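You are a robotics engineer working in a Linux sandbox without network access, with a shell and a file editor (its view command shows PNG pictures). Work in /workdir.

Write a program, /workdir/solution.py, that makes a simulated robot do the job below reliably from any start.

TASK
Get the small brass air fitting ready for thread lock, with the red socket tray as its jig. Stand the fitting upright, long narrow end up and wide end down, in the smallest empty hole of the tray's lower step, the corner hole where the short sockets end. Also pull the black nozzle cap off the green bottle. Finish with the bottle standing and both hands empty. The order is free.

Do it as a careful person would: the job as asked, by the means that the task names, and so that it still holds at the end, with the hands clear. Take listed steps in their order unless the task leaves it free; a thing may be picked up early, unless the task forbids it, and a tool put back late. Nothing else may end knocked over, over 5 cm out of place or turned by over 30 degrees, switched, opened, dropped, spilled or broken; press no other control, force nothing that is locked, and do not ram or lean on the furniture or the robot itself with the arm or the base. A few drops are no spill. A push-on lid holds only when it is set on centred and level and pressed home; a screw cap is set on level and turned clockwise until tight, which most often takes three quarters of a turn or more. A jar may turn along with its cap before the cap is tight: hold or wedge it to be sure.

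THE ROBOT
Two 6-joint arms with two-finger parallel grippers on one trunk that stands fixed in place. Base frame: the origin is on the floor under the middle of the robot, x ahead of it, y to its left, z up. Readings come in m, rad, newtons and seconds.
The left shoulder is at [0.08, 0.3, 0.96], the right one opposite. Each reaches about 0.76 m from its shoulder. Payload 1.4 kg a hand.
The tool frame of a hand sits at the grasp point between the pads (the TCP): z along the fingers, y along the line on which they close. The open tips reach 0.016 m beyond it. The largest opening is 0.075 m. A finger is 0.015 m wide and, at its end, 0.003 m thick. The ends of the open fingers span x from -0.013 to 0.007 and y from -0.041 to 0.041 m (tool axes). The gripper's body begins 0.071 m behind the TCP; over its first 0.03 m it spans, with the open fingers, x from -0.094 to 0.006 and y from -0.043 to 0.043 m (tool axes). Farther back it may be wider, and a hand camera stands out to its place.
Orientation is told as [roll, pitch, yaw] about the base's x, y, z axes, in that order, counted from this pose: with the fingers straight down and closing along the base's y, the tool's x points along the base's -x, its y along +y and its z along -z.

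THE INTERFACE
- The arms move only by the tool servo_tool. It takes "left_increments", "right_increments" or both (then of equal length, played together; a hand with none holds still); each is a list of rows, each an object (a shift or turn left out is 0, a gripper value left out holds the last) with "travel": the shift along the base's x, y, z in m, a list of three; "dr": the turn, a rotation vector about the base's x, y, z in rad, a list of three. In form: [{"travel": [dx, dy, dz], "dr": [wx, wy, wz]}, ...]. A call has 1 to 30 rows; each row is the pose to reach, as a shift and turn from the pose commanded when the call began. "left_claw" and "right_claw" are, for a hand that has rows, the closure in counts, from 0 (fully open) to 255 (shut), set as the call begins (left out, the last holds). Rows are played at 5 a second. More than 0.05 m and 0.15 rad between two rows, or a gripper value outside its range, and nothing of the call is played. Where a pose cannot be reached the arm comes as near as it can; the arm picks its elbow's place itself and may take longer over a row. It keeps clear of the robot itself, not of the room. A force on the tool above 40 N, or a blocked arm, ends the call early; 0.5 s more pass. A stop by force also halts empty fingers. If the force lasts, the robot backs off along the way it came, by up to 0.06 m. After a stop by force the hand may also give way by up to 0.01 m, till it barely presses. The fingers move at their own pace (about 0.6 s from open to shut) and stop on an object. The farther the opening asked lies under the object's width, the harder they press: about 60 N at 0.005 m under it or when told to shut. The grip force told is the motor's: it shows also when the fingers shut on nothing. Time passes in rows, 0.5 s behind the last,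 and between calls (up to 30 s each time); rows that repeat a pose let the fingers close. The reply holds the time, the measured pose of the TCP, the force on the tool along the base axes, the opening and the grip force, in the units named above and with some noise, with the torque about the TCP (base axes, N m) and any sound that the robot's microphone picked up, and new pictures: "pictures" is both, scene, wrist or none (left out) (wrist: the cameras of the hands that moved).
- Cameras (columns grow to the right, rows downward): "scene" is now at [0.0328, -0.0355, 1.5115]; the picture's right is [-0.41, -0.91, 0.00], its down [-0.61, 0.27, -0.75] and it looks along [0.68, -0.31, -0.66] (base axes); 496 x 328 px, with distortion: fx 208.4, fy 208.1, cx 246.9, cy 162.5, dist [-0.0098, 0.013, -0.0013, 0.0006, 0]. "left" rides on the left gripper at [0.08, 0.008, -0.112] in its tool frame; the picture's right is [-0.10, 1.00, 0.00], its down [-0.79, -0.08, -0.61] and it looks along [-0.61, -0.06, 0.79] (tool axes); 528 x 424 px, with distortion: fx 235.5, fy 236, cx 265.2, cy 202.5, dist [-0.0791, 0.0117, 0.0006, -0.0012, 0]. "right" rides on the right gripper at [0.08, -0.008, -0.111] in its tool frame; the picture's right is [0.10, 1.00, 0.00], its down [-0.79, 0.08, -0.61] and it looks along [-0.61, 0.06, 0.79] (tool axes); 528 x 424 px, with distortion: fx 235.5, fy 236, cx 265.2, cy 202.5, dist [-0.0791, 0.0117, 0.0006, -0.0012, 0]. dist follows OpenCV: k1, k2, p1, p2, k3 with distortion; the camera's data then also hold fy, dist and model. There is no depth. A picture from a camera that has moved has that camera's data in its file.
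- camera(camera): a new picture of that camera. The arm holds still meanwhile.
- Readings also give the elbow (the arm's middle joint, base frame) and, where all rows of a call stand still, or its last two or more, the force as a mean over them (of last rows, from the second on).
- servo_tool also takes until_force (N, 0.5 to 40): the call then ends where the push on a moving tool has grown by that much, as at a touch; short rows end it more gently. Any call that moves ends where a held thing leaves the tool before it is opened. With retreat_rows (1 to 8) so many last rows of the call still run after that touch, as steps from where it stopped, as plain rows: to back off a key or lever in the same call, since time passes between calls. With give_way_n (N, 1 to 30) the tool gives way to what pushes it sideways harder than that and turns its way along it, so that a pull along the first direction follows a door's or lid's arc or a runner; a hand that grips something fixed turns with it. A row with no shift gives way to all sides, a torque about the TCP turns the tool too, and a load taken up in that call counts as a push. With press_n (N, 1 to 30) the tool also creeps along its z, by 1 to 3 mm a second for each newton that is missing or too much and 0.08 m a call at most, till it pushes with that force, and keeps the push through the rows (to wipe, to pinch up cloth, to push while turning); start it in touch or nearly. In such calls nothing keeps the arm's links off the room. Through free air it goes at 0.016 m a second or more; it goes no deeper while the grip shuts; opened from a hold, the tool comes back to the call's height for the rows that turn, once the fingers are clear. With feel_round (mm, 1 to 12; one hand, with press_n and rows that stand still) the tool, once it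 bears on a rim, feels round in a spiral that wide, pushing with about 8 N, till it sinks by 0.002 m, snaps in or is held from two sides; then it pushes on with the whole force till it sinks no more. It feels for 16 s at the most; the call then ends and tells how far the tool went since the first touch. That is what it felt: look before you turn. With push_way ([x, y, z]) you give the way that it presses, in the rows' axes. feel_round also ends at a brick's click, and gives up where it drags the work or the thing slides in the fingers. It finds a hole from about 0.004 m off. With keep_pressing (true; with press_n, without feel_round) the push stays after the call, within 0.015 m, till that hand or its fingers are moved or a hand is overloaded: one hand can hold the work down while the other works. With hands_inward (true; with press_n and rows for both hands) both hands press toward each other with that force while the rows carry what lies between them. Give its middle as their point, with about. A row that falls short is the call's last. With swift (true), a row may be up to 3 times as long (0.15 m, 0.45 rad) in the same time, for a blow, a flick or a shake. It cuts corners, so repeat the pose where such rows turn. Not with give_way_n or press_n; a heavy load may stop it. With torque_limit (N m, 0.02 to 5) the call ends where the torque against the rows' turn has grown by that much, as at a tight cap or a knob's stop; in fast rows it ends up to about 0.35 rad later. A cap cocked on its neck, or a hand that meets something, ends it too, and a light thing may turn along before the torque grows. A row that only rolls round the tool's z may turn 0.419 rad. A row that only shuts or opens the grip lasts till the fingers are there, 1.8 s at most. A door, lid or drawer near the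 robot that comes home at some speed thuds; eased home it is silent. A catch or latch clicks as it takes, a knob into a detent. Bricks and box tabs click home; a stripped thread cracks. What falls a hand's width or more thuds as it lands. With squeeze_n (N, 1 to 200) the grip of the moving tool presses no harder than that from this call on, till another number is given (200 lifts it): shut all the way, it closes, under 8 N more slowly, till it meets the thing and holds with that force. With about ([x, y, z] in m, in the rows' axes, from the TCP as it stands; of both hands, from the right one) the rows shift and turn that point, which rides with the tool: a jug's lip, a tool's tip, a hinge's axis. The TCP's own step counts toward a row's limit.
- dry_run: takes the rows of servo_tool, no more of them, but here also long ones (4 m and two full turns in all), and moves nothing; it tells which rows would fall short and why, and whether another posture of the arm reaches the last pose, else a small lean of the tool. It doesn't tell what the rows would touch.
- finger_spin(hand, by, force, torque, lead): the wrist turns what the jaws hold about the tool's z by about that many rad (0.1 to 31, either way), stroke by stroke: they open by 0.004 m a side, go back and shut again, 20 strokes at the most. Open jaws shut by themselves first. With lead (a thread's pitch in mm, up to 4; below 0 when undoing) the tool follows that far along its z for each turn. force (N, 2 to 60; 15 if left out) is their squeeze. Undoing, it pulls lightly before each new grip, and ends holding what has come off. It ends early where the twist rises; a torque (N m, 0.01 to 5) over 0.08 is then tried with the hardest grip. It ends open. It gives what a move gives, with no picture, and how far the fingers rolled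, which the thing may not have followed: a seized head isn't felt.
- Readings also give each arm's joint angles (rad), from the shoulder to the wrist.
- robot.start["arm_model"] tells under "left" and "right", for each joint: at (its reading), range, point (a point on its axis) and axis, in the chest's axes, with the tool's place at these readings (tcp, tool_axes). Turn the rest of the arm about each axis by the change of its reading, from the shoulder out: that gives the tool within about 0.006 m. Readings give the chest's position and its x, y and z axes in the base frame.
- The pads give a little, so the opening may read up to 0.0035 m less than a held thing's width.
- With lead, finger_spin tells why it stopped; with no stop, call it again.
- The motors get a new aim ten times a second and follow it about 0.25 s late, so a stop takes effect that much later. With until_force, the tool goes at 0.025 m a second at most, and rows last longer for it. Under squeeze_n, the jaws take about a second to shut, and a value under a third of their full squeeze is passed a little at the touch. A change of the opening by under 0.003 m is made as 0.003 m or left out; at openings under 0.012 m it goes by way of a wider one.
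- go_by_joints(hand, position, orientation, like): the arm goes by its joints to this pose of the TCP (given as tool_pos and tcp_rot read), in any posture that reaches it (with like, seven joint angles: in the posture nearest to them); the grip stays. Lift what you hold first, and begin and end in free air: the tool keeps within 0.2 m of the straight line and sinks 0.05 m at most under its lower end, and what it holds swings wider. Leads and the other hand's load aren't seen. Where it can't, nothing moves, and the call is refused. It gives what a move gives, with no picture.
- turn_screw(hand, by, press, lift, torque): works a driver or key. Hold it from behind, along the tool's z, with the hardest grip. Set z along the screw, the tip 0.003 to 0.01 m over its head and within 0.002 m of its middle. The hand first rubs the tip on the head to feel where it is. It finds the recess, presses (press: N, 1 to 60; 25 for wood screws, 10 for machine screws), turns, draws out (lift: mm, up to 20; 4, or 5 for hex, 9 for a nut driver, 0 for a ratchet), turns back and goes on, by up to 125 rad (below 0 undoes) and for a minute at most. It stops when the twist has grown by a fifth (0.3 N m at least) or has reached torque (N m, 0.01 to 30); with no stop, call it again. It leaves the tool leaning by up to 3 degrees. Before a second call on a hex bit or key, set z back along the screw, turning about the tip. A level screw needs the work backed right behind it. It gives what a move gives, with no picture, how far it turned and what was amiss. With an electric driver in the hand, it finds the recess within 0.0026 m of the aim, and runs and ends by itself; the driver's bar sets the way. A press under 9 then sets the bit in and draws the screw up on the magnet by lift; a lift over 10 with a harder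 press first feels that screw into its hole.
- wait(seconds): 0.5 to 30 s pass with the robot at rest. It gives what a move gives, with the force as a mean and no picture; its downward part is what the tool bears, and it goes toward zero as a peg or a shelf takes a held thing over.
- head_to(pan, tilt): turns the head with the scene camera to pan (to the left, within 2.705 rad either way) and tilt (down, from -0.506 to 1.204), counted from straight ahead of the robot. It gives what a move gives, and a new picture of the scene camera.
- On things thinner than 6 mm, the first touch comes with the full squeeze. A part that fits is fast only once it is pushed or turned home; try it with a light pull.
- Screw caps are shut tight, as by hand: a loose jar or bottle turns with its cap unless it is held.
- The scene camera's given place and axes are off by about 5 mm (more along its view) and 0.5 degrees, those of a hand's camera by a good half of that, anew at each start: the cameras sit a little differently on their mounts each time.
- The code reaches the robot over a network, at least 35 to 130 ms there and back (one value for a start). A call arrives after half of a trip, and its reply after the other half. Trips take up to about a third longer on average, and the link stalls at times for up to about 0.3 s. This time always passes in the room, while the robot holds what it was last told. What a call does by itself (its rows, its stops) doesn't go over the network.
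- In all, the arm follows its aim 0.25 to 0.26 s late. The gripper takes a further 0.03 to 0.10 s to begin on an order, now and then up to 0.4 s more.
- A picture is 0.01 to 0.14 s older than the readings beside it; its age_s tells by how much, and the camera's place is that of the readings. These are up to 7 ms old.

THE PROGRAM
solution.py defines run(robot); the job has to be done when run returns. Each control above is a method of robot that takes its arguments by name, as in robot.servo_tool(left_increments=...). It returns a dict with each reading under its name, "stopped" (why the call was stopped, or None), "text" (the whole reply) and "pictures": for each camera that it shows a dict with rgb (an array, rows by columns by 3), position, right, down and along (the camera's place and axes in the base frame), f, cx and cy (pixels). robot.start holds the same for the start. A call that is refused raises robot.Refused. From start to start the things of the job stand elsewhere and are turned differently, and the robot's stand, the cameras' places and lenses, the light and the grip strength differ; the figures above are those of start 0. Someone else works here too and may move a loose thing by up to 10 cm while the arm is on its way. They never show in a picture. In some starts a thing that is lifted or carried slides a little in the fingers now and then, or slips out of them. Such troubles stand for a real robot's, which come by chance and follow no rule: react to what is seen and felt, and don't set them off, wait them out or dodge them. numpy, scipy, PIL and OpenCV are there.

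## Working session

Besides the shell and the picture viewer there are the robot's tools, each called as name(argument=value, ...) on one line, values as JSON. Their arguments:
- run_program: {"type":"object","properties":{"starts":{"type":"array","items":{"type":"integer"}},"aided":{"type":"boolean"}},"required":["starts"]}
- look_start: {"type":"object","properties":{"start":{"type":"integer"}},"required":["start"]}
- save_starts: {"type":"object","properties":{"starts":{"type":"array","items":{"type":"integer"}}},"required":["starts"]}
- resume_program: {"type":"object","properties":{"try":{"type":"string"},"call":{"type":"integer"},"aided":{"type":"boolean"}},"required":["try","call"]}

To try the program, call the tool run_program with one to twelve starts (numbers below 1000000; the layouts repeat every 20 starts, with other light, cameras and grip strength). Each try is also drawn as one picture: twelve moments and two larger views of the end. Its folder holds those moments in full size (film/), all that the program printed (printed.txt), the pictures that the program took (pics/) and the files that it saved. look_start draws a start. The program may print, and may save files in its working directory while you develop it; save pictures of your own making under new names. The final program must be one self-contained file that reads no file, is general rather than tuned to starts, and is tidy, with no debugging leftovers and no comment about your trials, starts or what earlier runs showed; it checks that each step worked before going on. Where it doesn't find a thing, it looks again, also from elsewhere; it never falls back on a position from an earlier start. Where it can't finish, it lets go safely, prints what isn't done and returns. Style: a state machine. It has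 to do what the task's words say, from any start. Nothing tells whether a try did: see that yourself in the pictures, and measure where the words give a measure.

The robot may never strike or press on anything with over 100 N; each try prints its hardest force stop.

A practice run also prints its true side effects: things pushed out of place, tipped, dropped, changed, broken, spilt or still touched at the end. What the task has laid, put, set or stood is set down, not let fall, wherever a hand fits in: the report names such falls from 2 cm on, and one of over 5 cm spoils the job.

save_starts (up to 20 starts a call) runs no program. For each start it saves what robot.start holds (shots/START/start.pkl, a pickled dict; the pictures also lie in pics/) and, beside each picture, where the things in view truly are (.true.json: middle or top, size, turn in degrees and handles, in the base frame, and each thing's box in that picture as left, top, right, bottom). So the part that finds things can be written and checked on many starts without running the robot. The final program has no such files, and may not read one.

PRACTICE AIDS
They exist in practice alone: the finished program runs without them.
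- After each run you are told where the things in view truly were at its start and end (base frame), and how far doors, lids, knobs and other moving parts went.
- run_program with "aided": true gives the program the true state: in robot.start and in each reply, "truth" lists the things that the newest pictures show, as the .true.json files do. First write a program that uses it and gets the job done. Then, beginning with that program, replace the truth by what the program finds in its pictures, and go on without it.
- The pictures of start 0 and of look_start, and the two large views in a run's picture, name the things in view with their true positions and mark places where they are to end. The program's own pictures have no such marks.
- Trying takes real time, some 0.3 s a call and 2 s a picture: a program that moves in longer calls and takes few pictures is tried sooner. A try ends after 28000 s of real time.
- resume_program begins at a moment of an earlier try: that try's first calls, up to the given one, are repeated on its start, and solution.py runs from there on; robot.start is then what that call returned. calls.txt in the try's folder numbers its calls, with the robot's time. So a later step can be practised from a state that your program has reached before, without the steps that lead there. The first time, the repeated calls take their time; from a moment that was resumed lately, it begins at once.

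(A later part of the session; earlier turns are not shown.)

```bash
sed -n 1,520p /workdir/solution.py
```

```text
"""Stand the brass air fitting in the red tray's corner hole and uncap the green bottle.

The arms' readings are some degrees off, so every thing is located by matching the outline of
its shape in the hand cameras' pictures. One Kalman filter holds the poses of the things along
with the arms' joint offsets, and a state machine does the job on top of it.
"""
from collections import Counter
from enum import Enum, auto
from itertools import chain

import cv2
import numpy as np
from scipy import ndimage
from scipy.spatial import ConvexHull
from scipy.spatial.transform import Rotation

MM = 1e-3
DEG = np.pi / 180
BENCH_Z = 0.9
UP = np.array([0.0, 0.0, 1.0])
FINGERS_DOWN = np.diag([-1.0, 1.0, -1.0])
FULL_OPENING = 75 * MM
WAIST, SHOULDER, ELBOW, WRIST_PITCH = range(4)


# ---------------------------------------------------------------- geometry

def rotation(vector):
    return cv2.Rodrigues(np.asarray(vector, float))[0]


def rotation_vector(matrix):
    return Rotation.from_matrix(matrix).as_rotvec()


def orthonormal(matrix):
    u, _, vt = np.linalg.svd(np.asarray(matrix, float))
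    return u @ vt


def unit(v):
    return v / (np.linalg.norm(v, axis=-1, keepdims=True) + 1e-12)


def heading(angle):
    return np.array([np.cos(angle), np.sin(angle), 0.0])


def wrapped(angle, period=2 * np.pi):
    return (angle + period / 2) % period - period / 2


def tool_axes(tilt, azimuth):
    """Jaws closing level, fingers leaning by `tilt` from straight down toward `azimuth`."""
    return rotation(azimuth * UP) @ rotation([0, -tilt, 0]) @ FINGERS_DOWN


class Pose:
    """A rigid transform: `a * b` chains two, `a(points)` maps points."""

    def __init__(self, origin=(0, 0, 0), axes=np.eye(3)):
        self.origin = np.array(origin, float)
        self.axes = axes

    def __call__(self, points):
        return np.asarray(points) @ self.axes.T + self.origin

    def __mul__(self, other):
        return Pose(self(other.origin), self.axes @ other.axes)

    def inverse(self):
        return Pose(-self.origin @ self.axes, self.axes.T)

    def shifted(self, by):
        return Pose(self.origin + by, self.axes)

    def toward(self, other, share):
        turn = rotation_vector(other.axes @ self.axes.T)
        return Pose(self.origin + share * (other.origin - self.origin), rotation(share * turn) @ self.axes)


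def placing(point, target, axes):
    """The pose with these axes that has its `point` at `target`."""
    return Pose(target - axes @ point, axes)


def skin(solids):
    """Points spread over the faces of convex solids."""
    weights = np.array([(a, b, 6 - a - b) for a in range(7) for b in range(7 - a)]) / 6
    return np.vstack([weights @ solid[face] for solid in solids for face in ConvexHull(solid).simplices])


def clearance(points, solids):
    """About how far the points stay from the nearest of some convex solids."""
    faces = [ConvexHull(solid).equations for solid in solids]
    return min([(points @ planes[:, :3].T + planes[:, 3]).max(1).min() for planes in faces], default=np.inf)


class Arm:
    """The kinematics of one arm, from the robot's own model of it."""

    JOINTS = [0, 1, 3, 4, 5, 6]
    STRAIGHTEST_ELBOW = 0.45
    RANGE_MARGIN = 0.06
    WEIGHTS = np.array([1, 1, 6, 0.2, 0.2, 0.2])

    def __init__(self, start, side):
        model = start["arm_model"][side]
        chest = np.array(start["chest position"])
        self.rest = np.array(model["at"])[self.JOINTS]
        self.low, self.high = np.array(model["range"])[self.JOINTS].T + [[self.RANGE_MARGIN], [-self.RANGE_MARGIN]]
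        self.low[ELBOW] = self.STRAIGHTEST_ELBOW
        self.points = np.array(model["point"])[self.JOINTS] + chest
        self.directions = unit(np.array(model["axis"])[self.JOINTS])
        self.tool = Pose(np.array(model["tcp"]) + chest, orthonormal(np.array(model["tool_axes"]).T))

    def chain(self, joints):
        """The tool's pose, and a point on each joint's axis and that axis' direction."""
        moved, points, directions = Pose(), [], []
        for point, direction, change in zip(self.points, self.directions, joints - self.rest):
            points.append(moved(point))
            directions.append(moved.axes @ direction)
            turn = rotation(direction * change)
            moved = moved * Pose(point - turn @ point, turn)
        return moved * self.tool, np.array(points), np.array(directions)

    def forward(self, joints):
        return self.chain(joints)[0]

    def ways(self, joints, point):
        """How a point that rides on the tool moves, and how the tool turns, for a turn of each joint."""
        _, points, directions = self.chain(joints)
        return np.cross(directions, point - points).T, directions.T

    def inverse(self, goal, joints):
        """The joints that come nearest to `goal` from `joints`, above all in height, and whether they reach it."""
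        for _ in range(40):
            tool, points, directions = self.chain(joints)
            turn = cv2.Rodrigues(goal.axes @ tool.axes.T)[0].ravel()
            miss = self.WEIGHTS * np.r_[goal.origin - tool.origin, turn]
            jacobian = (self.WEIGHTS * np.c_[np.cross(directions, tool.origin - points), directions]).T
            damping, free = (1e-4 + miss @ miss) * np.eye(6), np.ones(6)
            for _ in range(3):
                step = np.linalg.solve((jacobian * free).T @ (jacobian * free) + damping, free * (jacobian.T @ miss))
                free[(joints <= self.low) & (step < 0) | (joints >= self.high) & (step > 0)] = 0
            if np.abs(step).max() < 2e-5:
                break
            joints = np.clip(joints + step, self.low, self.high)
        return joints, np.linalg.norm(miss) < 0.5 * MM

    def azimuth_to(self, point):
        return np.arctan2(*(point - self.points[0])[1::-1])


# ---------------------------------------------------------------- shapes

def ring(radius, z, centre=(0, 0), corners=20):
    angle = np.linspace(0, 2 * np.pi, corners, endpoint=False)
    return np.c_[centre[0] + radius * np.cos(angle), centre[1] + radius * np.sin(angle), np.full(corners, z)] * MM


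def turned(*profile, **options):
    """The corners of a convex solid of revolution, from (radius, height) pairs in mm."""
    return np.vstack([ring(radius, z, **options) for radius, z in profile])


def slab(*profile):
    """The corners of a convex solid with rounded oblong sections, from (half length, half width, height) in mm."""
    angle = np.linspace(0, 2 * np.pi, 28, endpoint=False)
    x, y = (np.sign(v) * np.abs(v) ** 0.73 for v in (np.cos(angle), np.sin(angle)))
    return np.vstack([np.c_[a * x, b * y, np.full(len(angle), z)] for a, b, z in profile]) * MM


def box(xs, ys, zs):
    return np.array([(x, y, z) for x in xs for y in ys for z in zs]) * MM


class Shape:
    """Convex `parts` that make the outline, `rims` of holes in level faces, and `clutter` that hides some of both."""

    def __init__(self, parts, rims=(), clutter=()):
        self.parts, self.rims, self.clutter = list(parts), list(rims), list(clutter)
        self.corners = np.vstack(self.parts)
        self.middle = (self.corners.min(0) + self.corners.max(0)) / 2
        self.span = np.linalg.norm(np.ptp(self.corners, axis=0))


def tray_shape():
    """Origin on the bench under the corner hole, x from the lower step to the upper, y along the rows."""
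    def prism(near, far):
        return np.array([(x, -11.7, z) for x, z in near] + [(x, 347.1, z) for x, z in far]) * MM

    lower = prism([(-17.2, 4.8), (-17.2, 10.8), (-12.5, 15.7), (61.3, 15.7), (61.3, 4.8)],
                  [(-16.3, 4.8), (-16.3, 17.5), (-12.6, 22.3), (70.3, 22.3), (70.3, 4.8)])
    upper = prism([(15.0, 4.8), (15.0, 34.0), (18.6, 39.3), (61.3, 39.3), (61.3, 4.8)],
                  [(37.6, 4.8), (37.6, 27.9), (41.4, 31.6), (70.3, 31.6), (70.3, 4.8)])
    holes = [(0, 0, 9.1, 15.7), (3.6, 215.5, 13.3, 20.1), (7.7, 251.3, 16.8, 20.5), (8.0, 287.4, 17.2, 21.5),
             (11.7, 326.5, 18.0, 22.0), (37.3, 8.2, 17.5, 38.5), (39.4, 48.5, 16.7, 37.1),
             (40.3, 85.7, 15.8, 36.3), (42.5, 119.3, 13.6, 36.0)]
    short = [(0, 21, 8.5), (0, 42, 8.5), (0, 62, 8.5), (1, 84, 9.5), (3, 106, 10.5), (4, 131, 11.5),
             (5, 156, 12.5), (5, 184, 13)]
    deep = [(44, 148, 13.5), (45, 175, 12.5), (46, 203, 11.5), (47, 227, 10.5), (49, 251, 9.5), (51, 272, 8.5),
            (52, 293, 8.5), (53, 314, 8)]
    sockets = [turned((r + 1, low), (r + 1, high), centre=(x, y), corners=10)
               for row, low, high in ((short, 16, 33), (deep, 33, 66)) for x, y, r in row]
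    return Shape([lower, upper], [ring(r, z, (x, y), 28) for x, y, r, z in holes], sockets)


def finger_shape(opening):
    """The ends of both fingers in the tool frame, with the rest of the gripper as clutter."""
    def pair(*corners):
        corners = np.array(corners) * MM + [0, opening / 2 + 0.55 * MM, 0]
        return [corners, corners * [1, -1, 1]]

    tip = [(-6, 0, 16), (5.6, 0, 16), (-6, 2.4, 16), (5.6, 2.4, 16)]
    knee = [(-26.4, 0, -10.9), (6, 0, -10.9), (-26.4, 3, -10.9), (6, 6.9, -10.9)]
    root = [(-37.6, 0, -30), (6, 0, -30), (-37.6, 3, -30), (6, 14.9, -30)]
    heel = [(-38, -2, -26), (-38, 6, -26), (8, -2, -26), (8, 22, -26), (-55, -2, -47), (-55, 14, -47), (8, 32, -55)]
    base = [(x, y, z) for x in (-88, 8) for y in (-2, 26) for z in (-47, -70)]
    body = box((-94, 8), (-45, 45), (-64, -100))
    return Shape(pair(*tip, *knee) + pair(*knee, *root), clutter=pair(*heel) + pair(*base) + [body])


WRIST = [box((-76, -12), (-32, 32), (-100, -200)), box((-150, -80), (-32, 32), (-125, -200)),
         box((0, 102), (-22, 22), (-104, -132))]

TRAY = tray_shape()
HOLE_RIM_Z = 16.5 * MM
HOLE_FLOOR_Z = 4 * MM

FITTING = Shape([turned((7.87, 0), (7.87, 8.9), corners=6),
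                 turned((4.8, 8), (4.8, 13.6), (3.3, 16.4)),
                 turned((3.3, 16.0), (4.95, 18.6), (5.1, 21.9), (4.55, 24.7), (3.7, 26.9))])
FITTING_BASE = Shape(FITTING.parts[:2], clutter=FITTING.parts[2:])
FITTING_HEAD = Shape(FITTING.parts[2:], clutter=FITTING.parts[1:2])
FITTING_GRIP = np.array([0, 0, 21.5]) * MM

CAP = Shape([turned((11.3, 0), (11.3, 5.9), (8, 8.1)), turned((8, 5.9), (6.9, 18.8), (4.5, 21.2)),
             turned((4.5, 18.8), (4.5, 21.2), (2.3, 48.8))])
CAP_GRIP = np.array([0, 0, 32]) * MM
CAP_SEAT = np.array([0, 0, 114]) * MM
BOTTLE_BODY = slab((24.2, 12.6, 0), (27, 14.1, 3.4), (27.6, 14.2, 88.8), (25, 12.7, 96.4), (13.4, 7.1, 102.7))
BOTTLE_COLLAR = turned((13, 105), (13, 114))
BOTTLE = Shape([BOTTLE_BODY] + [part + CAP_SEAT for part in CAP.parts], clutter=[BOTTLE_COLLAR])
BARE_BOTTLE = Shape([BOTTLE_BODY], clutter=[BOTTLE_COLLAR, turned((7, 114), (2, 150))])


# ---------------------------------------------------------------- pictures

NEAREST = 10 * MM


class Picture:
    """A picture and its lens. Points are given in the camera's frame."""

    def __init__(self, data):
        self.rgb = np.asarray(data["rgb"], np.float32)
        self.read_pose = Pose(data["position"], orthonormal(np.array([data["right"], data["down"], data["along"]]).T))
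        self.focal = np.array([data["f"], data.get("fy", data["f"])])
        self.centre = np.array([data["cx"], data["cy"]])
        self.distortion = data.get("dist", np.zeros(5))
        self.size = np.array(self.rgb.shape[1::-1])

    def balanced(self, tint, region=np.s_[:]):
        """Takes the colour cast out, given the tint that a region has on average."""
        mean = self.rgb[region].mean((0, 1)) + 1
        self.rgb *= np.float32(tint * mean[1] / mean)
        return self

    def project(self, points):
        x, y = np.moveaxis(pinhole(points), -1, 0)
        k1, k2, p1, p2, k3 = self.distortion
        r2 = np.minimum(x * x + y * y, 3.0)
        radial = 1 + r2 * (k1 + r2 * (k2 + r2 * k3))
        bent = [x * radial + 2 * p1 * x * y + p2 * (r2 + 2 * x * x),
                y * radial + 2 * p2 * x * y + p1 * (r2 + 2 * y * y)]
        return np.stack(bent, -1) * self.focal + self.centre

    def shows(self, points, border=3):
        pixels = self.project(points)
        ahead = (points[..., 2] > NEAREST) & (np.linalg.norm(pinhole(points), axis=-1) < 1.7)
        return ahead & (pixels >= border).all(-1) & (pixels < self.size - border).all(-1)


def pinhole(points):
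    return points[..., :2] / np.maximum(points[..., 2:], NEAREST)


def sampled(image, pixels):
    """The image's values at an array of (column, row) places."""
    flat = np.clip(pixels, -1e4, 1e4).reshape(-1, pixels.shape[-2], 2).astype(np.float32)
    values = cv2.remap(image, flat, None, cv2.INTER_LINEAR, borderMode=cv2.BORDER_REPLICATE)
    return values.reshape(pixels.shape[:-1] + image.shape[2:])


def ramp(value, low, high):
    return np.clip((value - low) / (high - low), 0, 1).astype(np.float32)


def red_look(rgb):
    """Each look gives how much a pixel looks like its thing (0 to 1), and a channel that drops at the outline."""
    r, g, b = cv2.split(rgb)
    return ramp((r - np.maximum(g, b)) / (r + 15), 0.3, 0.5) * ramp((g - b) / (r + 15), 0.3, 0.15), r - g


def brass_look(rgb):
    r, g, b = cv2.split(rgb)
    return ramp((g - b) / (g + 15), 0.3, 0.5) * ramp(g / (r + 1), 1.02, 0.94), g - 1.4 * b


def dark_look(rgb):
    return ramp(rgb[..., 0], 150, 90), -rgb[..., 0]


def bottle_look(rgb):
    """Green or black. Its lit side is as bright as the bench, so the hue has to show the outline too."""
    r, g, b = cv2.split(rgb)
    green_or_dark = np.maximum(ramp((g - b) / (g + 20), 0.05, 0.2), ramp(np.maximum(g, b), 120, 80))
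    return ramp((r - g) / (r + g + 20), 0.06, 0.0) * green_or_dark, cv2.merge([3 * (g - r), 1.5 * (g - b), 0.4 * r])


def brassiness(rgb):
    """Plain brass, without the orange where it mirrors the tray."""
    r, g, _ = cv2.split(rgb)
    return brass_look(rgb)[0] * ramp(g / (r + 1), 0.55, 0.65)


def greenness(rgb):
    r, g, b = cv2.split(rgb)
    return ramp((g - r) / (g + r + 20), -0.04, 0.0) * ramp((g - b) / (g + 20), 0.12, 0.25)


def contour(solid):
    """The corners that make the outline of what lies ahead of the camera of a convex solid, in one sense of turning."""
    ahead, behind = solid[solid[:, 2] >= NEAREST], solid[solid[:, 2] < NEAREST]
    if len(ahead) == 0:
        return ahead
    share = (ahead[:, None, 2] - NEAREST) / (ahead[:, None, 2] - behind[:, 2])
    cuts = ahead[:, None] + share[..., None] * (behind - ahead[:, None])
    corners = np.vstack([ahead, cuts.reshape(-1, 3)])
    return corners[cv2.convexHull(pinhole(corners).astype(np.float32), returnPoints=False).ravel()]


def contours(solids):
    return [loop for loop in map(contour, solids) if len(loop) > 2]


def covered(points, loop, margin):
    """Whether the points are seen within a contour, widened by `margin` (rad)."""
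    corners = pinhole(loop)
    along = unit(np.roll(corners, -1, 0) - corners)
    offset = pinhole(points)[:, None] - corners
    return (offset[..., 0] * along[:, 1] - offset[..., 1] * along[:, 0] < margin).all(1)


def marks_along(loop, spacing):
    """Points on a contour that are seen `spacing` (rad) apart, and its direction at each."""
    loop = np.vstack([loop, loop[:1]])
    reach = np.r_[0, np.cumsum(np.linalg.norm(np.diff(pinhole(loop), axis=0), axis=1))]
    marks = np.arange(spacing / 2, reach[-1], spacing)
    side = np.searchsorted(reach, marks) - 1
    share = (marks - reach[side]) / (reach[side + 1] - reach[side])
    near, far = loop[side], loop[side + 1]
    share = share * near[:, 2] / (share * near[:, 2] + (1 - share) * far[:, 2])
    return near + share[:, None] * (far - near), unit(far - near)


def outline(picture, shape, pose, hiding, spacing):
    """Points on the visible outline of a shape at `pose` (camera frame), and their outward normals in the picture."""
    pixel = 1 / picture.focal[0]
    parts = contours(map(pose, shape.parts))
    open_rims = [rim for rim in map(pose, shape.rims)
                 if np.linalg.norm(np.ptp(rim, axis=0)) * (rim[0] @ pose.axes[:, 2]) < -6.4 * pixel * (rim[0] @ rim[0])]
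    loops = [(part, 1, parts[:i] + parts[i + 1:]) for i, part in enumerate(parts)]
    loops += [(rim, -1, []) for rim in contours(open_rims)]
    points, tangents = np.zeros((0, 3)), np.zeros((0, 3))
    for loop, sense, others in loops:
        marks, directions = marks_along(loop, spacing * pixel)
        keep = picture.shows(marks)
        for other in others:
            keep &= ~covered(marks, other, -0.05 * pixel)
        points, tangents = np.vstack([points, marks[keep]]), np.vstack([tangents, sense * directions[keep]])
    for loop in contours(map(pose, shape.clutter)) + hiding:
        keep = ~covered(points, loop, 1.5 * pixel)
        points, tangents = points[keep], tangents[keep]
    along = unit(picture.project(points + 0.1 * MM * tangents) - picture.project(points))
    return points, along[:, ::-1] * [1, -1]


def find_edges(likeness, channel, pixels, normals, reach):
    """How far along its normal the edge lies from each pixel, and where there is one."""
    steps = np.arange(-reach - 1, reach + 1.01, 0.25)
    profile = sampled(channel, pixels[:, None] + normals[:, None] * steps[:, None])
    drop, steps = profile[:, :-8] - profile[:, 8:], steps[4:-4]
    if drop.ndim == 3:
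        drop = np.linalg.norm(drop, axis=2)
    best = np.argmax(drop * np.exp(-0.5 * (steps / reach) ** 2), axis=1)
    peak = drop[np.arange(len(best)), best]
    weight = np.maximum(drop - 0.5 * peak[:, None], 0) * (np.abs(steps - steps[best][:, None]) < 1.6)
    offset = (weight * steps).sum(1) / (weight.sum(1) + 1e-9)
    inside = sampled(likeness, pixels + normals * (offset[:, None] - 1.75))
    return offset, (peak > 12) & (inside > 0.3) & (best > 0) & (best < len(steps) - 1)


def silhouette(picture, loops):
    mask = np.zeros(picture.rgb.shape[:2], np.uint8)
    for loop in loops:
        fine = np.linspace(loop, np.roll(loop, -1, 0), 8, endpoint=False, axis=1).reshape(-1, 3)
        cv2.fillPoly(mask, [np.int32(picture.project(fine) * 16)], 1, shift=4)
    return mask.astype(np.float32)


def best_shift(picture, likeness, loops, hiding, reach):
    """The shift in pixels that lays the contours' silhouette best over the likeness."""
    mask = silhouette(picture, loops)
    surround = cv2.dilate(mask, np.ones((11, 11))) - mask
    template = mask - 0.7 * surround
    seen = (likeness - 0.3) * (1 - silhouette(picture, hiding))
    score = cv2.matchTemplate(np.pad(seen, reach), template, cv2.TM_CCORR)
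    return np.array(np.unravel_index(score.argmax(), score.shape))[::-1] - reach


# ---------------------------------------------------------------- what is where

def slopes(measure, mean, indices):
    """How a function of the state changes with some of the state's entries."""
    nudge, first = 1e-6, measure(mean)
    return np.transpose([(measure(mean + nudge * row) - first) / nudge for row in np.eye(len(mean))[indices]])


class Belief:
    """A Kalman filter. Hands and things each own a slice of its state."""

    def __init__(self):
        self.mean = np.zeros(0)
        self.covariance = np.zeros((0, 0))

    def allot(self, spread):
        indices = np.arange(len(spread)) + len(self.mean)
        self.mean = np.pad(self.mean, (0, len(spread)))
        self.covariance = np.pad(self.covariance, (0, len(spread)))
        self.loosen(indices, spread)
        return indices

    def loosen(self, indices, spread):
        self.covariance[indices, indices] += np.square(spread) + 1e-14

    def reset(self, indices, spread):
        self.mean[indices] = 0
        self.covariance[indices] = self.covariance[:, indices] = 0
        self.loosen(indices, spread)

    def accept(self, match):
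        prior = self.covariance[np.ix_(match.indices, match.indices)]
        gain = np.linalg.solve(prior, self.covariance[match.indices]).T
        self.mean += gain @ (match.mean - self.mean)[match.indices]
        self.covariance -= gain @ (prior - match.covariance) @ gain.T


class Thing:
    """A shape whose pose is estimated: in the room, or in the tool frame of the hand that holds it."""

    def __init__(self, belief, shape, look, grip=np.zeros(3)):
        self.belief, self.shape, self.look, self.grip = belief, shape, look, grip
        self.indices = belief.allot(np.zeros(6))
        self.anchor, self.holder = None, None

    def put(self, pose, shift_spread, turn_spread, holder=None):
        self.anchor, self.holder = pose, holder
        self.belief.reset(self.indices, np.r_[shift_spread, turn_spread])

    def stand(self, place, yaw, spread, yaw_spread):
        self.put(Pose(np.r_[place[:2], BENCH_Z], rotation(yaw * UP)), [spread, spread, 0], [0, 0, yaw_spread])

    def face(self, yaw, spread):
        """Takes a new guess at how a standing thing is turned."""
        self.anchor = Pose(self.anchor.origin, rotation(yaw * UP))
        self.belief.reset(self.indices[3:], [0, 0, spread])

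    def relocated(self, locate):
        """Tells whether `locate` finds the thing anew. If not, what was known of it stays."""
        known = self.belief.mean.copy(), self.belief.covariance.copy(), self.anchor
        found = locate()
        if not found:
            self.belief.mean, self.belief.covariance, self.anchor = known
        return found

    def loosen(self, shift_spread, turn_spread):
        self.belief.loosen(self.indices, np.r_[np.ones(3) * shift_spread, np.ones(3) * turn_spread])

    def pass_to(self, holder):
        """From now on the thing moves with this hand, or with none."""
        def local(mean):
            return holder.pose_for(mean).inverse() * self.pose_for(mean) if holder else self.pose_for(mean)

        def state(mean):
            return np.r_[local(mean)(self.grip), rotation_vector(local(mean).axes @ anchor.axes.T)]

        belief = self.belief
        anchor, jacobian = local(belief.mean), np.eye(len(belief.mean))
        jacobian[self.indices] = slopes(state, belief.mean, np.arange(len(belief.mean)))
        belief.covariance = jacobian @ belief.covariance @ jacobian.T
        belief.mean[self.indices] = 0
        self.anchor, self.holder = anchor, holder
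        self.loosen(0.3 * MM, 1 * DEG)

    def local_pose(self, mean):
        shift, turn = mean[self.indices].reshape(2, 3)
        axes = rotation(turn) @ self.anchor.axes
        return Pose(self.anchor(self.grip) + shift - axes @ self.grip, axes)

    def pose_for(self, mean):
        return self.holder.pose_for(mean) * self.local_pose(mean) if self.holder else self.local_pose(mean)

    @property
    def pose(self):
        return self.pose_for(self.belief.mean)

    @property
    def in_hand(self):
```

```bash
sed -n 520,1000p /workdir/solution.py
```

```text
    def in_hand(self):
        return self.local_pose(self.belief.mean)

    @property
    def yaw(self):
        return np.arctan2(*self.pose.axes[1::-1, 0])

    def forget(self):
        self.anchor, self.holder = None, None

    def solids(self):
        return list(map(self.pose, self.shape.parts + self.shape.clutter)) if self.anchor else []

    def bulk(self):
        """One convex solid around all of it."""
        return [np.vstack(self.solids())] if self.anchor else []


class Match:
    """The state that best lays a thing's outline on the edges in one picture."""

    EDGE_NOISE = 1.0
    BLUR_SPREAD = 0.5
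    REACHES = np.array([12, 9, 7, 5, 4, 3, 2.5, 2, 2])

    def __init__(self, camera, picture, thing, hiding=(), search=True):
        belief = thing.belief
        self.indices = np.unique(np.r_[camera.indices, thing.indices, (thing.holder or thing).indices])
        self.mean, self.blur = belief.mean.copy(), 0.0
        self.prior_mean = belief.mean[self.indices]
        self.covariance = belief.covariance[np.ix_(self.indices, self.indices)]
        self.prior = np.linalg.inv(self.covariance)
        self.relative = lambda mean: camera.eye_for(mean, picture).inverse() * thing.pose_for(mean)
        self.picture, self.support, self.count, self.surprise = picture, 0.0, 0, 0.0
        eye = camera.eye_for(self.mean, picture).inverse()
        hiding = contours(map(eye, hiding))
        likeness, channel = thing.look(picture.rgb)
        doubt = self.doubt(thing.shape.middle)
        span = picture.focal[0] * thing.shape.span / np.linalg.norm(self.relative(self.mean)(thing.shape.middle))
        spacing = np.clip(span / 50, 1.5, 4)
        reaches = self.REACHES[self.REACHES <= min(4 + 2 * doubt, 4 * spacing)]
        for reach in [None] * search + list(reaches):
            pose = self.relative(self.mean)
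            points, normals = outline(picture, thing.shape, pose, hiding, spacing)
            if len(points) < 10:
                self.support, self.count = 0.0, 0
                return
            pixels = picture.project(points)
            if reach is None:
                loops = contours(map(pose, thing.shape.parts))
                shift = best_shift(picture, likeness, loops, hiding, int(min(4 + 3.5 * doubt, 60)))
                offset, found, reach = normals @ shift, np.ones(len(points), bool), 9
            else:
                offset, found = find_edges(likeness, channel, pixels, normals, reach)
            edges = pixels + normals * offset[:, None]
            miss = self.solve(pose.inverse()(points)[found], normals[found], edges[found], reach / 3)
            self.count = int((np.abs(miss) < 0.8).sum())
            self.support = self.count / len(points)
        change = self.mean[self.indices] - self.prior_mean
        self.surprise = np.sqrt(change @ self.prior @ change)

    def doubt(self, point):
        """By how many pixels the point may lie off its expected place."""
        jacobian = slopes(lambda mean: self.picture.project(self.relative(mean)(point)), self.mean, self.indices)
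        return np.sqrt(np.linalg.eigvalsh(jacobian @ self.covariance @ jacobian.T)[-1])

    def solve(self, points, normals, edges, tolerance):
        def misses(mean):
            return ((self.picture.project(self.relative(mean)(points)) - edges) * normals).sum(1)

        start, first = self.mean[self.indices].copy(), misses(self.mean)
        jacobian = np.c_[slopes(misses, self.mean, self.indices), np.ones(len(points))]
        prior = np.pad(self.prior, (0, 1))
        prior[-1, -1] = self.BLUR_SPREAD ** -2
        pull = prior @ np.r_[self.prior_mean - start, 0]
        step = np.r_[np.zeros(len(start)), self.blur]
        for _ in range(5):
            weight = 1 / (1 + ((first + jacobian @ step) / tolerance) ** 2) / max(self.EDGE_NOISE, tolerance) ** 2
            covariance = np.linalg.inv(prior + jacobian.T @ (weight[:, None] * jacobian))
            step = covariance @ (pull - jacobian.T @ (weight * first))
        self.mean[self.indices] = start + step[:-1]
        self.blur, self.covariance = step[-1], covariance[:-1, :-1]
        return first + jacobian @ step


# ---------------------------------------------------------------- the robot

class Camera:
    """A camera that sits a little off its mount."""

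    def __init__(self, robot, belief, name, shift_spread, turn_spread):
        self.robot, self.belief, self.name = robot, belief, name
        self.mount = self.indices = belief.allot(np.r_[shift_spread * np.array([1, 1, 1.5]), [turn_spread] * 3])

    def eye_for(self, mean, picture):
        shift, turn = mean[self.mount].reshape(2, 3)
        return picture.read_pose * Pose(shift, rotation(turn))


class Head(Camera):
    ROOM_TINT = np.array([1.09, 1, 0.87])

    def __init__(self, robot, belief):
        super().__init__(robot, belief, "scene", 4 * MM, 0.4 * DEG)

    def picture_toward(self, pan, tilt):
        self.robot.head_to(pan=pan, tilt=tilt)
        return Picture(self.robot.camera(camera=self.name)["pictures"][self.name]).balanced(self.ROOM_TINT)


class Hand(Camera):
    """An arm with its gripper and camera. Goals are true poses: the estimated errors of its readings are undone."""

    OFFSET_SPREAD = np.array([0.7, 0.7, 1, 2.5, 2.5, 2.5]) * DEG
    GRIPPER_TINT, GRIPPER_IN_PICTURE = np.array([0.96, 1, 1.07]), np.s_[330:, 220:310]
    STIFFNESS = np.array([80, 80, 80, 12, 12, 12])
    IN_ARM_PLANE = np.array([0, 1, 1, 1, 0, 0])
    MOST_SHOULDER_LEAD, MOST_TOOL_LEAD = 0.036, 65 * MM
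    ROW_SHIFT, ROW_TURN, MOST_ROWS = 30 * MM, 0.1, 26

    def __init__(self, robot, belief, side):
        super().__init__(robot, belief, side, 2 * MM, 0.3 * DEG)
        self.arm = Arm(robot.start, side)
        self.offsets = belief.allot(self.OFFSET_SPREAD)
        self.play = belief.allot(np.full(3, 1 * MM))
        self.indices = np.r_[self.mount, self.offsets, self.play]
        self.fingers = Thing(belief, None, dark_look)
        self.fingers.put(Pose(), np.zeros(3), np.zeros(3), holder=self)
        self.read(robot.start)
        self.commanded, self.travelled, self.was_stopped = self.read_pose, 0.0, False

    def read(self, reply):
        def reading(name):
            return np.array(reply[f"{self.name}_{name}"], float)

        axes = Rotation.from_euler("xyz", reading("tcp_rot")).as_matrix() @ FINGERS_DOWN
        self.read_pose = Pose(reading("tool_pos"), axes)
        self.joints = reading("joint angles")[Arm.JOINTS]
        self.model_inverse = self.arm.forward(self.joints).inverse()
        self.opening, self.reply = float(reading("opening")), reply
        self.fingers.shape = finger_shape(self.opening)

    def correction(self, mean):
        return self.arm.forward(self.joints + mean[self.offsets]).shifted(mean[self.play]) * self.model_inverse

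    def pose_for(self, mean):
        return self.correction(mean) * self.read_pose

    def eye_for(self, mean, picture):
        return self.correction(mean) * super().eye_for(mean, picture)

    @property
    def pose(self):
        return self.pose_for(self.belief.mean)

    def solids(self):
        return self.fingers.solids() + list(map(self.pose, WRIST))

    def picture(self):
        """A new picture. The fingers in it tell how the camera sits."""
        reply = self.robot.servo_tool(**{f"{self.name}_increments": [{"travel": [0, 0, 0]}]}, pictures="wrist")
        self.read(reply)
        share = min(self.travelled / 0.05, 1)
        self.belief.loosen(self.play, (0.2 + 0.9 * share) * MM)
        self.belief.loosen(self.offsets[3:], (0.03 + 0.12 * share) * DEG)
        self.travelled = 0.0
        picture = Picture(reply["pictures"][self.name]).balanced(self.GRIPPER_TINT, self.GRIPPER_IN_PICTURE)
        match = Match(self, picture, self.fingers, search=False)
        if match.support > 0.4:
            self.belief.accept(match)
        return picture

    def joints_for(self, goal):
        """The joint readings at which the tool is truly at `goal`, and whether the arm reaches that."""
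        offsets = self.belief.mean[self.offsets]
        joints, reached = self.arm.inverse(goal.shifted(-self.belief.mean[self.play]), self.joints + offsets)
        return joints - offsets, reached

    def reaches(self, goal, least_elbow=0.6):
        joints, reached = self.arm.inverse(goal, self.arm.rest)
        return reached and joints[ELBOW] > least_elbow

    def rows_to(self, target, pace):
        """Increments along the straight way from the commanded pose to `target`, kept within the arm's reach."""
        start, joints, rows = self.commanded, self.joints, []
        turn = np.linalg.norm(rotation_vector(target.axes @ start.axes.T))
        count = np.ceil(max(np.linalg.norm(target.origin - start.origin) / pace, turn / self.ROW_TURN, 1))
        count = int(min(count, self.MOST_ROWS))
        for share in np.arange(1, count + 1) / count:
            pose = start.toward(target, share)
            joints, reached = self.arm.inverse(pose, joints)
            pose = pose if reached else self.arm.forward(joints)
            rows.append({"travel": (pose.origin - start.origin).tolist(),
                         "dr": rotation_vector(pose.axes @ start.axes.T).tolist()})
        return rows

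    def command(self, target, pace=ROW_SHIFT, rest=1, opening=None, **options):
        """One servo call toward a pose given as it is read. Tells whether all of it was played."""
        rows = self.rows_to(target, pace)
        options[f"{self.name}_increments"] = rows + rows[-1:] * rest
        if opening is not None:
            options[f"{self.name}_claw"] = int(round(255 * (1 - opening / FULL_OPENING)))
        try:
            reply = self.robot.servo_tool(**options)
        except self.robot.Refused:
            return False
        before = self.read_pose
        self.read(reply)
        self.travelled += np.linalg.norm(self.read_pose.origin - before.origin)
        played = not reply["stopped"] and not any("out of reach" in key for key in reply)
        end = Pose(self.commanded.origin + rows[-1]["travel"], rotation(rows[-1]["dr"]) @ self.commanded.axes)
        self.commanded = end if played else self.read_pose
        self.was_stopped |= not played
        return played

    def go(self, goal, **options):
        """A move through free air. A stop leaves the commanded pose unsure; here the arm comes to rest near it."""
        played = self.command(self.arm.forward(self.joints_for(goal)[0]), **options)
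        if played and self.was_stopped:
            self.commanded, self.was_stopped = self.read_pose, False
        return played

    def shift(self, by, **options):
        return self.command(self.commanded.shifted(by), **options)

    @property
    def lead(self):
        """By how much each soft joint's command is ahead of its reading."""
        return self.arm.inverse(self.commanded, self.joints)[0] - self.joints

    def set_lead(self, lead, **options):
        self.command(self.arm.forward(self.joints + lead), rest=0, **options)

    def ways(self, point=np.zeros(3)):
        return self.arm.ways(self.joints + self.belief.mean[self.offsets], self.pose(point))

    def settle(self, goal, sideways, upward, point=np.zeros(3)):
        """Brings a point of the tool frame this near to where `goal` has it, sparing the sticky shoulder."""
        willing = np.array([1, 0.1, 1, 1, 1, 1])
        for _ in range(8):
            miss = goal(point) - self.pose(point)
            if np.hypot(*miss[:2]) < sideways and abs(miss[2]) < upward:
                break
            shifts, turns = self.ways(point)
            jacobian = np.r_[shifts, 0.03 * turns] * willing
            turn = rotation_vector(goal.axes @ self.pose.axes.T)
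            miss = np.r_[miss * min(1, 8 * MM / np.linalg.norm(miss)), 0.03 * turn]
            change = willing * np.linalg.solve(jacobian.T @ jacobian + 1e-4 * np.eye(6), jacobian.T @ miss)
            self.set_lead(0.6 * self.lead + 1.2 * change)

    def line_up(self, point, target, tolerance):
        """Moves a point of the tool frame to where `hoist` brings it down on `target`. Tells if it was there."""
        for number in range(10):
            shifts = self.ways(point)[0]
            change = np.zeros(6)
            change[[WAIST, SHOULDER, WRIST_PITCH]] = np.linalg.solve(shifts[:, [WAIST, SHOULDER, WRIST_PITCH]],
                                                                     target - self.pose(point))
            change[SHOULDER] = 0
            if np.hypot(*(shifts @ change)[:2]) < tolerance:
                return number == 0
            self.set_lead(self.lead + 0.9 * change)
            if self.pose(point)[2] < target[2] + 4 * MM:
                self.hoist(point, target[2] + 8 * MM)
        return False

    def hoist(self, point, level):
        """Takes a point of the tool frame up or down to a level, or till it meets something and the arm gives.

        The shoulder does it alone: it lies about level with the work, so the tool keeps its place over the bench.
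        The joints that move the tool sideways lose their lead, which would make them creep on meanwhile.
        """
        first, aim = self.pose(point), self.joints + self.lead * self.IN_ARM_PLANE
        sense = np.sign(level - first[2])
        for _ in range(20):
            left, aside = sense * (level - self.pose(point)[2]), np.hypot(*(self.pose(point) - first)[:2])
            change = sense * np.clip(left, 2 * MM, 5 * MM) / self.ways(point)[0][2, SHOULDER]
            strained = self.lead[SHOULDER] * np.sign(change) > self.MOST_SHOULDER_LEAD
            if left < 1 * MM or strained or aside > left + 3 * MM:
                break
            aim[SHOULDER] += change
            self.set_lead(aim - self.joints, pace=2.5 * MM)

    def lean(self, force):
        """Adds to the push on what the hand bears on, by leading each soft joint as far as its share takes."""
        if np.linalg.norm(self.commanded.origin - self.read_pose.origin) < self.MOST_TOOL_LEAD:
            self.set_lead(self.lead + force @ self.ways()[0] / self.STIFFNESS)

    def set_jaws(self, opening, rest=4, **options):
        self.command(self.commanded, rest=rest, opening=opening, **options)

    def let_go(self, opening, retreat):
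        """Takes the strain out of the arm, so that it stays still as the jaws open, and draws the hand away."""
        self.command(self.read_pose, pace=15 * MM)
        self.set_jaws(opening)
        self.shift(retreat, pace=8 * MM)


# ---------------------------------------------------------------- searching the bench

def bench_grid(step):
    x, y = np.meshgrid(np.arange(0.28, 0.95, step), np.arange(-0.6, 0.6, step), indexing="ij")
    return np.stack([x, y, np.full_like(x, BENCH_Z)], -1)


def seen_at(picture, eye, image, points):
    """The image's values where points of the room are seen, and 0 outside the picture."""
    points = eye.inverse()(points)
    return sampled(image, picture.project(points)) * picture.shows(points, 0)


def search_tray(picture, eye):
    """Place and yaw of the red oblong that best fills the tray's footprint and no more, and how well."""
    step, half = 4 * MM, 56
    grid = bench_grid(step)
    red = np.pad(seen_at(picture, eye, red_look(picture.rgb)[0], grid + 15 * MM * UP), half).astype(np.float32)
    near = np.stack(np.mgrid[-half:half + 1, -half:half + 1], -1) * step
    best = (-1.0,)
    for yaw in np.arange(-60, 61, 4) * DEG:
        outside = (np.abs(near @ rotation(yaw * UP)[:2, :2]) - TRAY.corners.max(0)[:2] + TRAY.middle[:2]).max(-1)
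        inner, border = outside < 0, (outside > 12 * MM) & (outside < 30 * MM)
        score = cv2.matchTemplate(red, np.float32(inner / inner.sum() - border / border.sum()), cv2.TM_CCORR)
        if score.max() > best[0]:
            middle = grid[np.unravel_index(score.argmax(), score.shape)]
            best = score.max(), (middle - rotation(yaw * UP) @ TRAY.middle)[:2], yaw
    return best


def specks(likeness, most_pixels):
    """The likeness without its larger patches."""
    labels = ndimage.label(likeness > 0.25)[0]
    return likeness * (np.bincount(labels.ravel()) <= most_pixels)[labels]


def search_upright(picture, eye, likeness, heights, clear_width, clear_height, step):
    """Scores and places, best first, of columns that show the likeness up to `heights` and nothing of it around."""
    grid = bench_grid(step)
    across = unit(np.cross(UP, grid - eye.origin))

    def mean_at(offsets):
        return np.mean([seen_at(picture, eye, likeness, grid + side * across + z * UP) for side, z in offsets], axis=0)

    around = [[(-clear_width, z) for z in heights[::2]], [(clear_width, z) for z in heights[::2]],
              [(0, clear_height)], [(0, -clear_width * 1.5)]]
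    score = mean_at([(0, z) for z in heights]) - 0.4 * np.sum([mean_at(offsets) for offsets in around], axis=0)
    peaks = (score == ndimage.maximum_filter(score, int(4 * clear_width / step))) & (score > 0.1)
    order = np.argsort(-score[peaks])
    return list(zip(score[peaks][order], grid[peaks][order, :2]))


class Scene:
    """The cameras, the things, and what is known of where they are."""

    HEAD_VIEWS = [(-0.15, 0.85), (0.2, 0.9), (-0.45, 0.9)]
    HAND_VIEWS = [(0.35, 0.25), (0.35, 0.08)]
    CLEAR_Z = BENCH_Z + 0.21
    TRAY_SUPPORT = 0.55

    def __init__(self, robot):
        self.belief = belief = Belief()
        self.head = Head(robot, belief)
        self.left, self.right = self.hands = Hand(robot, belief, "left"), Hand(robot, belief, "right")
        self.tray = Thing(belief, TRAY, red_look)
        self.fitting = Thing(belief, FITTING, brass_look, FITTING_GRIP)
        self.bottle = Thing(belief, BOTTLE, bottle_look)
        self.cap = Thing(belief, CAP, bottle_look, CAP_GRIP)
        self.tray_in_sight = False

    def other(self, hand):
        return self.left if hand is self.right else self.right

    def outward(self, hand):
        return 1 if hand is self.left else -1

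    def rise(self, hand):
        """Draws the hand back along its fingers, and up over everything on the bench."""
        if hand.pose.origin[2] < self.CLEAR_Z - 20 * MM:
            hand.shift(-60 * MM * hand.pose.axes[:, 2], pace=12 * MM, rest=0)
            azimuth = np.arctan2(*hand.pose.axes[1::-1, 1]) - 90 * DEG
            hand.go(Pose(np.r_[hand.pose.origin[:2], self.CLEAR_Z], tool_axes(45 * DEG, azimuth)), rest=0)

    def park(self, *hands):
        for hand in hands or self.hands:
            side = self.outward(hand)
            spot = Pose([0.31, 0.51 * side, self.CLEAR_Z], tool_axes(38 * DEG, side * 35 * DEG))
            if np.linalg.norm(hand.pose.origin - spot.origin) > 50 * MM:
                self.rise(hand)
                hand.go(spot, opening=FULL_OPENING)

    def match(self, camera, picture, thing):
        hiding = [solid for hand in self.hands for solid in (hand.fingers if hand is camera else hand).solids()]
        if thing is self.tray:
            hiding += self.fitting.solids() + self.bottle.solids() + self.cap.solids()
        return Match(camera, picture, thing, hiding)

    def accept(self, match, least_support=0.45):
        good = match.count > 12 and match.support > least_support and match.surprise < 6
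        if good:
            self.belief.accept(match)
        return good

    def picture(self, hand):
        """A picture from a hand. The tray in it tells where the hand truly is."""
        picture = hand.picture()
        self.tray_in_sight = self.accept(self.match(hand, picture, self.tray), self.TRAY_SUPPORT)
        return picture

    def sees(self, hand, thing, least_support=0.45):
        """Whether the hand's camera shows the thing about where it is thought to be."""
        return self.accept(self.match(hand, self.picture(hand), thing), least_support)

    def match_turned(self, camera, picture, thing, period, guesses):
        """Matches a standing thing that looks the same after each `period`, however it is turned."""
        def match_at(yaw):
            thing.face(yaw, 0.6 * period / guesses)
            return self.match(camera, picture, thing)

        return match_at(max(np.arange(guesses) * period / guesses, key=lambda yaw: match_at(yaw).support))

    def sees_held(self, thing):
        """Whether the thing is still between the fingers. Where a slide explains the picture better, it has slid."""
        hand = thing.holder
        picture = self.picture(hand)
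        if hand.opening < 1.5 * MM:
            return False
        thing.loosen(0.05 * MM, 0.3 * DEG)
        firm, covariance = self.match(hand, picture, thing), self.belief.covariance.copy()
        slide = 0.1 * thing.shape.span * hand.pose.axes[2]
        self.belief.covariance[np.ix_(thing.indices[:3], thing.indices[:3])] += np.outer(slide, slide)
        thing.loosen(0.4 * MM, 2 * DEG)
        slid = self.match(hand, picture, thing)
        if not (slid.support > firm.support + 0.15 and self.accept(slid)):
            self.belief.covariance = covariance
            self.accept(firm)
        return True

    def head_views(self):
        for pan, tilt in self.HEAD_VIEWS:
            yield self.head, self.head.picture_toward(pan, tilt)

    def hand_views(self):
        for x, y in self.HAND_VIEWS:
            for hand in self.hands[::-1]:
                place = np.array([x, y * self.outward(hand), self.CLEAR_Z + 10 * MM])
                hand.go(Pose(place, tool_axes(30 * DEG, hand.arm.azimuth_to(place))), rest=2)
                yield hand, hand.picture()
                self.park(hand)

    def search(self, spot, hands_first=False):
        """Goes through the views of the head and of the hands till `spot` finds its thing in one."""
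        self.park()
        views = [self.hand_views(), self.head_views()] if hands_first else [self.head_views(), self.hand_views()]
        return any(self.spot_tray(*view) and spot(*view) for view in chain(*views))

    def spot_tray(self, camera, picture):
        """Follows the tray, or finds it if it is unknown or the head misses it. Tells whether its place is known."""
        def matches(least_support):
            return self.accept(self.match(camera, picture, self.tray), least_support)

        def locate():
            score, place, yaw = search_tray(picture, camera.eye_for(self.belief.mean, picture))
            self.tray.stand(place, yaw, 20 * MM, 4 * DEG)
            return score > 0.45 and matches(self.TRAY_SUPPORT)

        if self.tray.anchor is None:
            return self.tray.relocated(locate)
        self.tray.loosen(np.array([3, 3, 0]) * MM, np.array([0, 0, 0.5]) * DEG)
        if camera is not self.head:
            matches(self.TRAY_SUPPORT)
        elif not matches(0.72):
            self.tray.relocated(locate)
        return True

    def match_fitting(self, hand, picture):
        return self.match_turned(hand, picture, self.fitting, 60 * DEG, 3)

    def match_bottle(self, camera, picture, place):
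        self.bottle.stand(place, 0, 15 * MM, 0)
        return self.match_turned(camera, picture, self.bottle, 180 * DEG, 6)

    def spot_fitting(self, camera, picture):
        """From the head the fitting is too small to be matched, so a speck of its colour near the tray has to do."""
```

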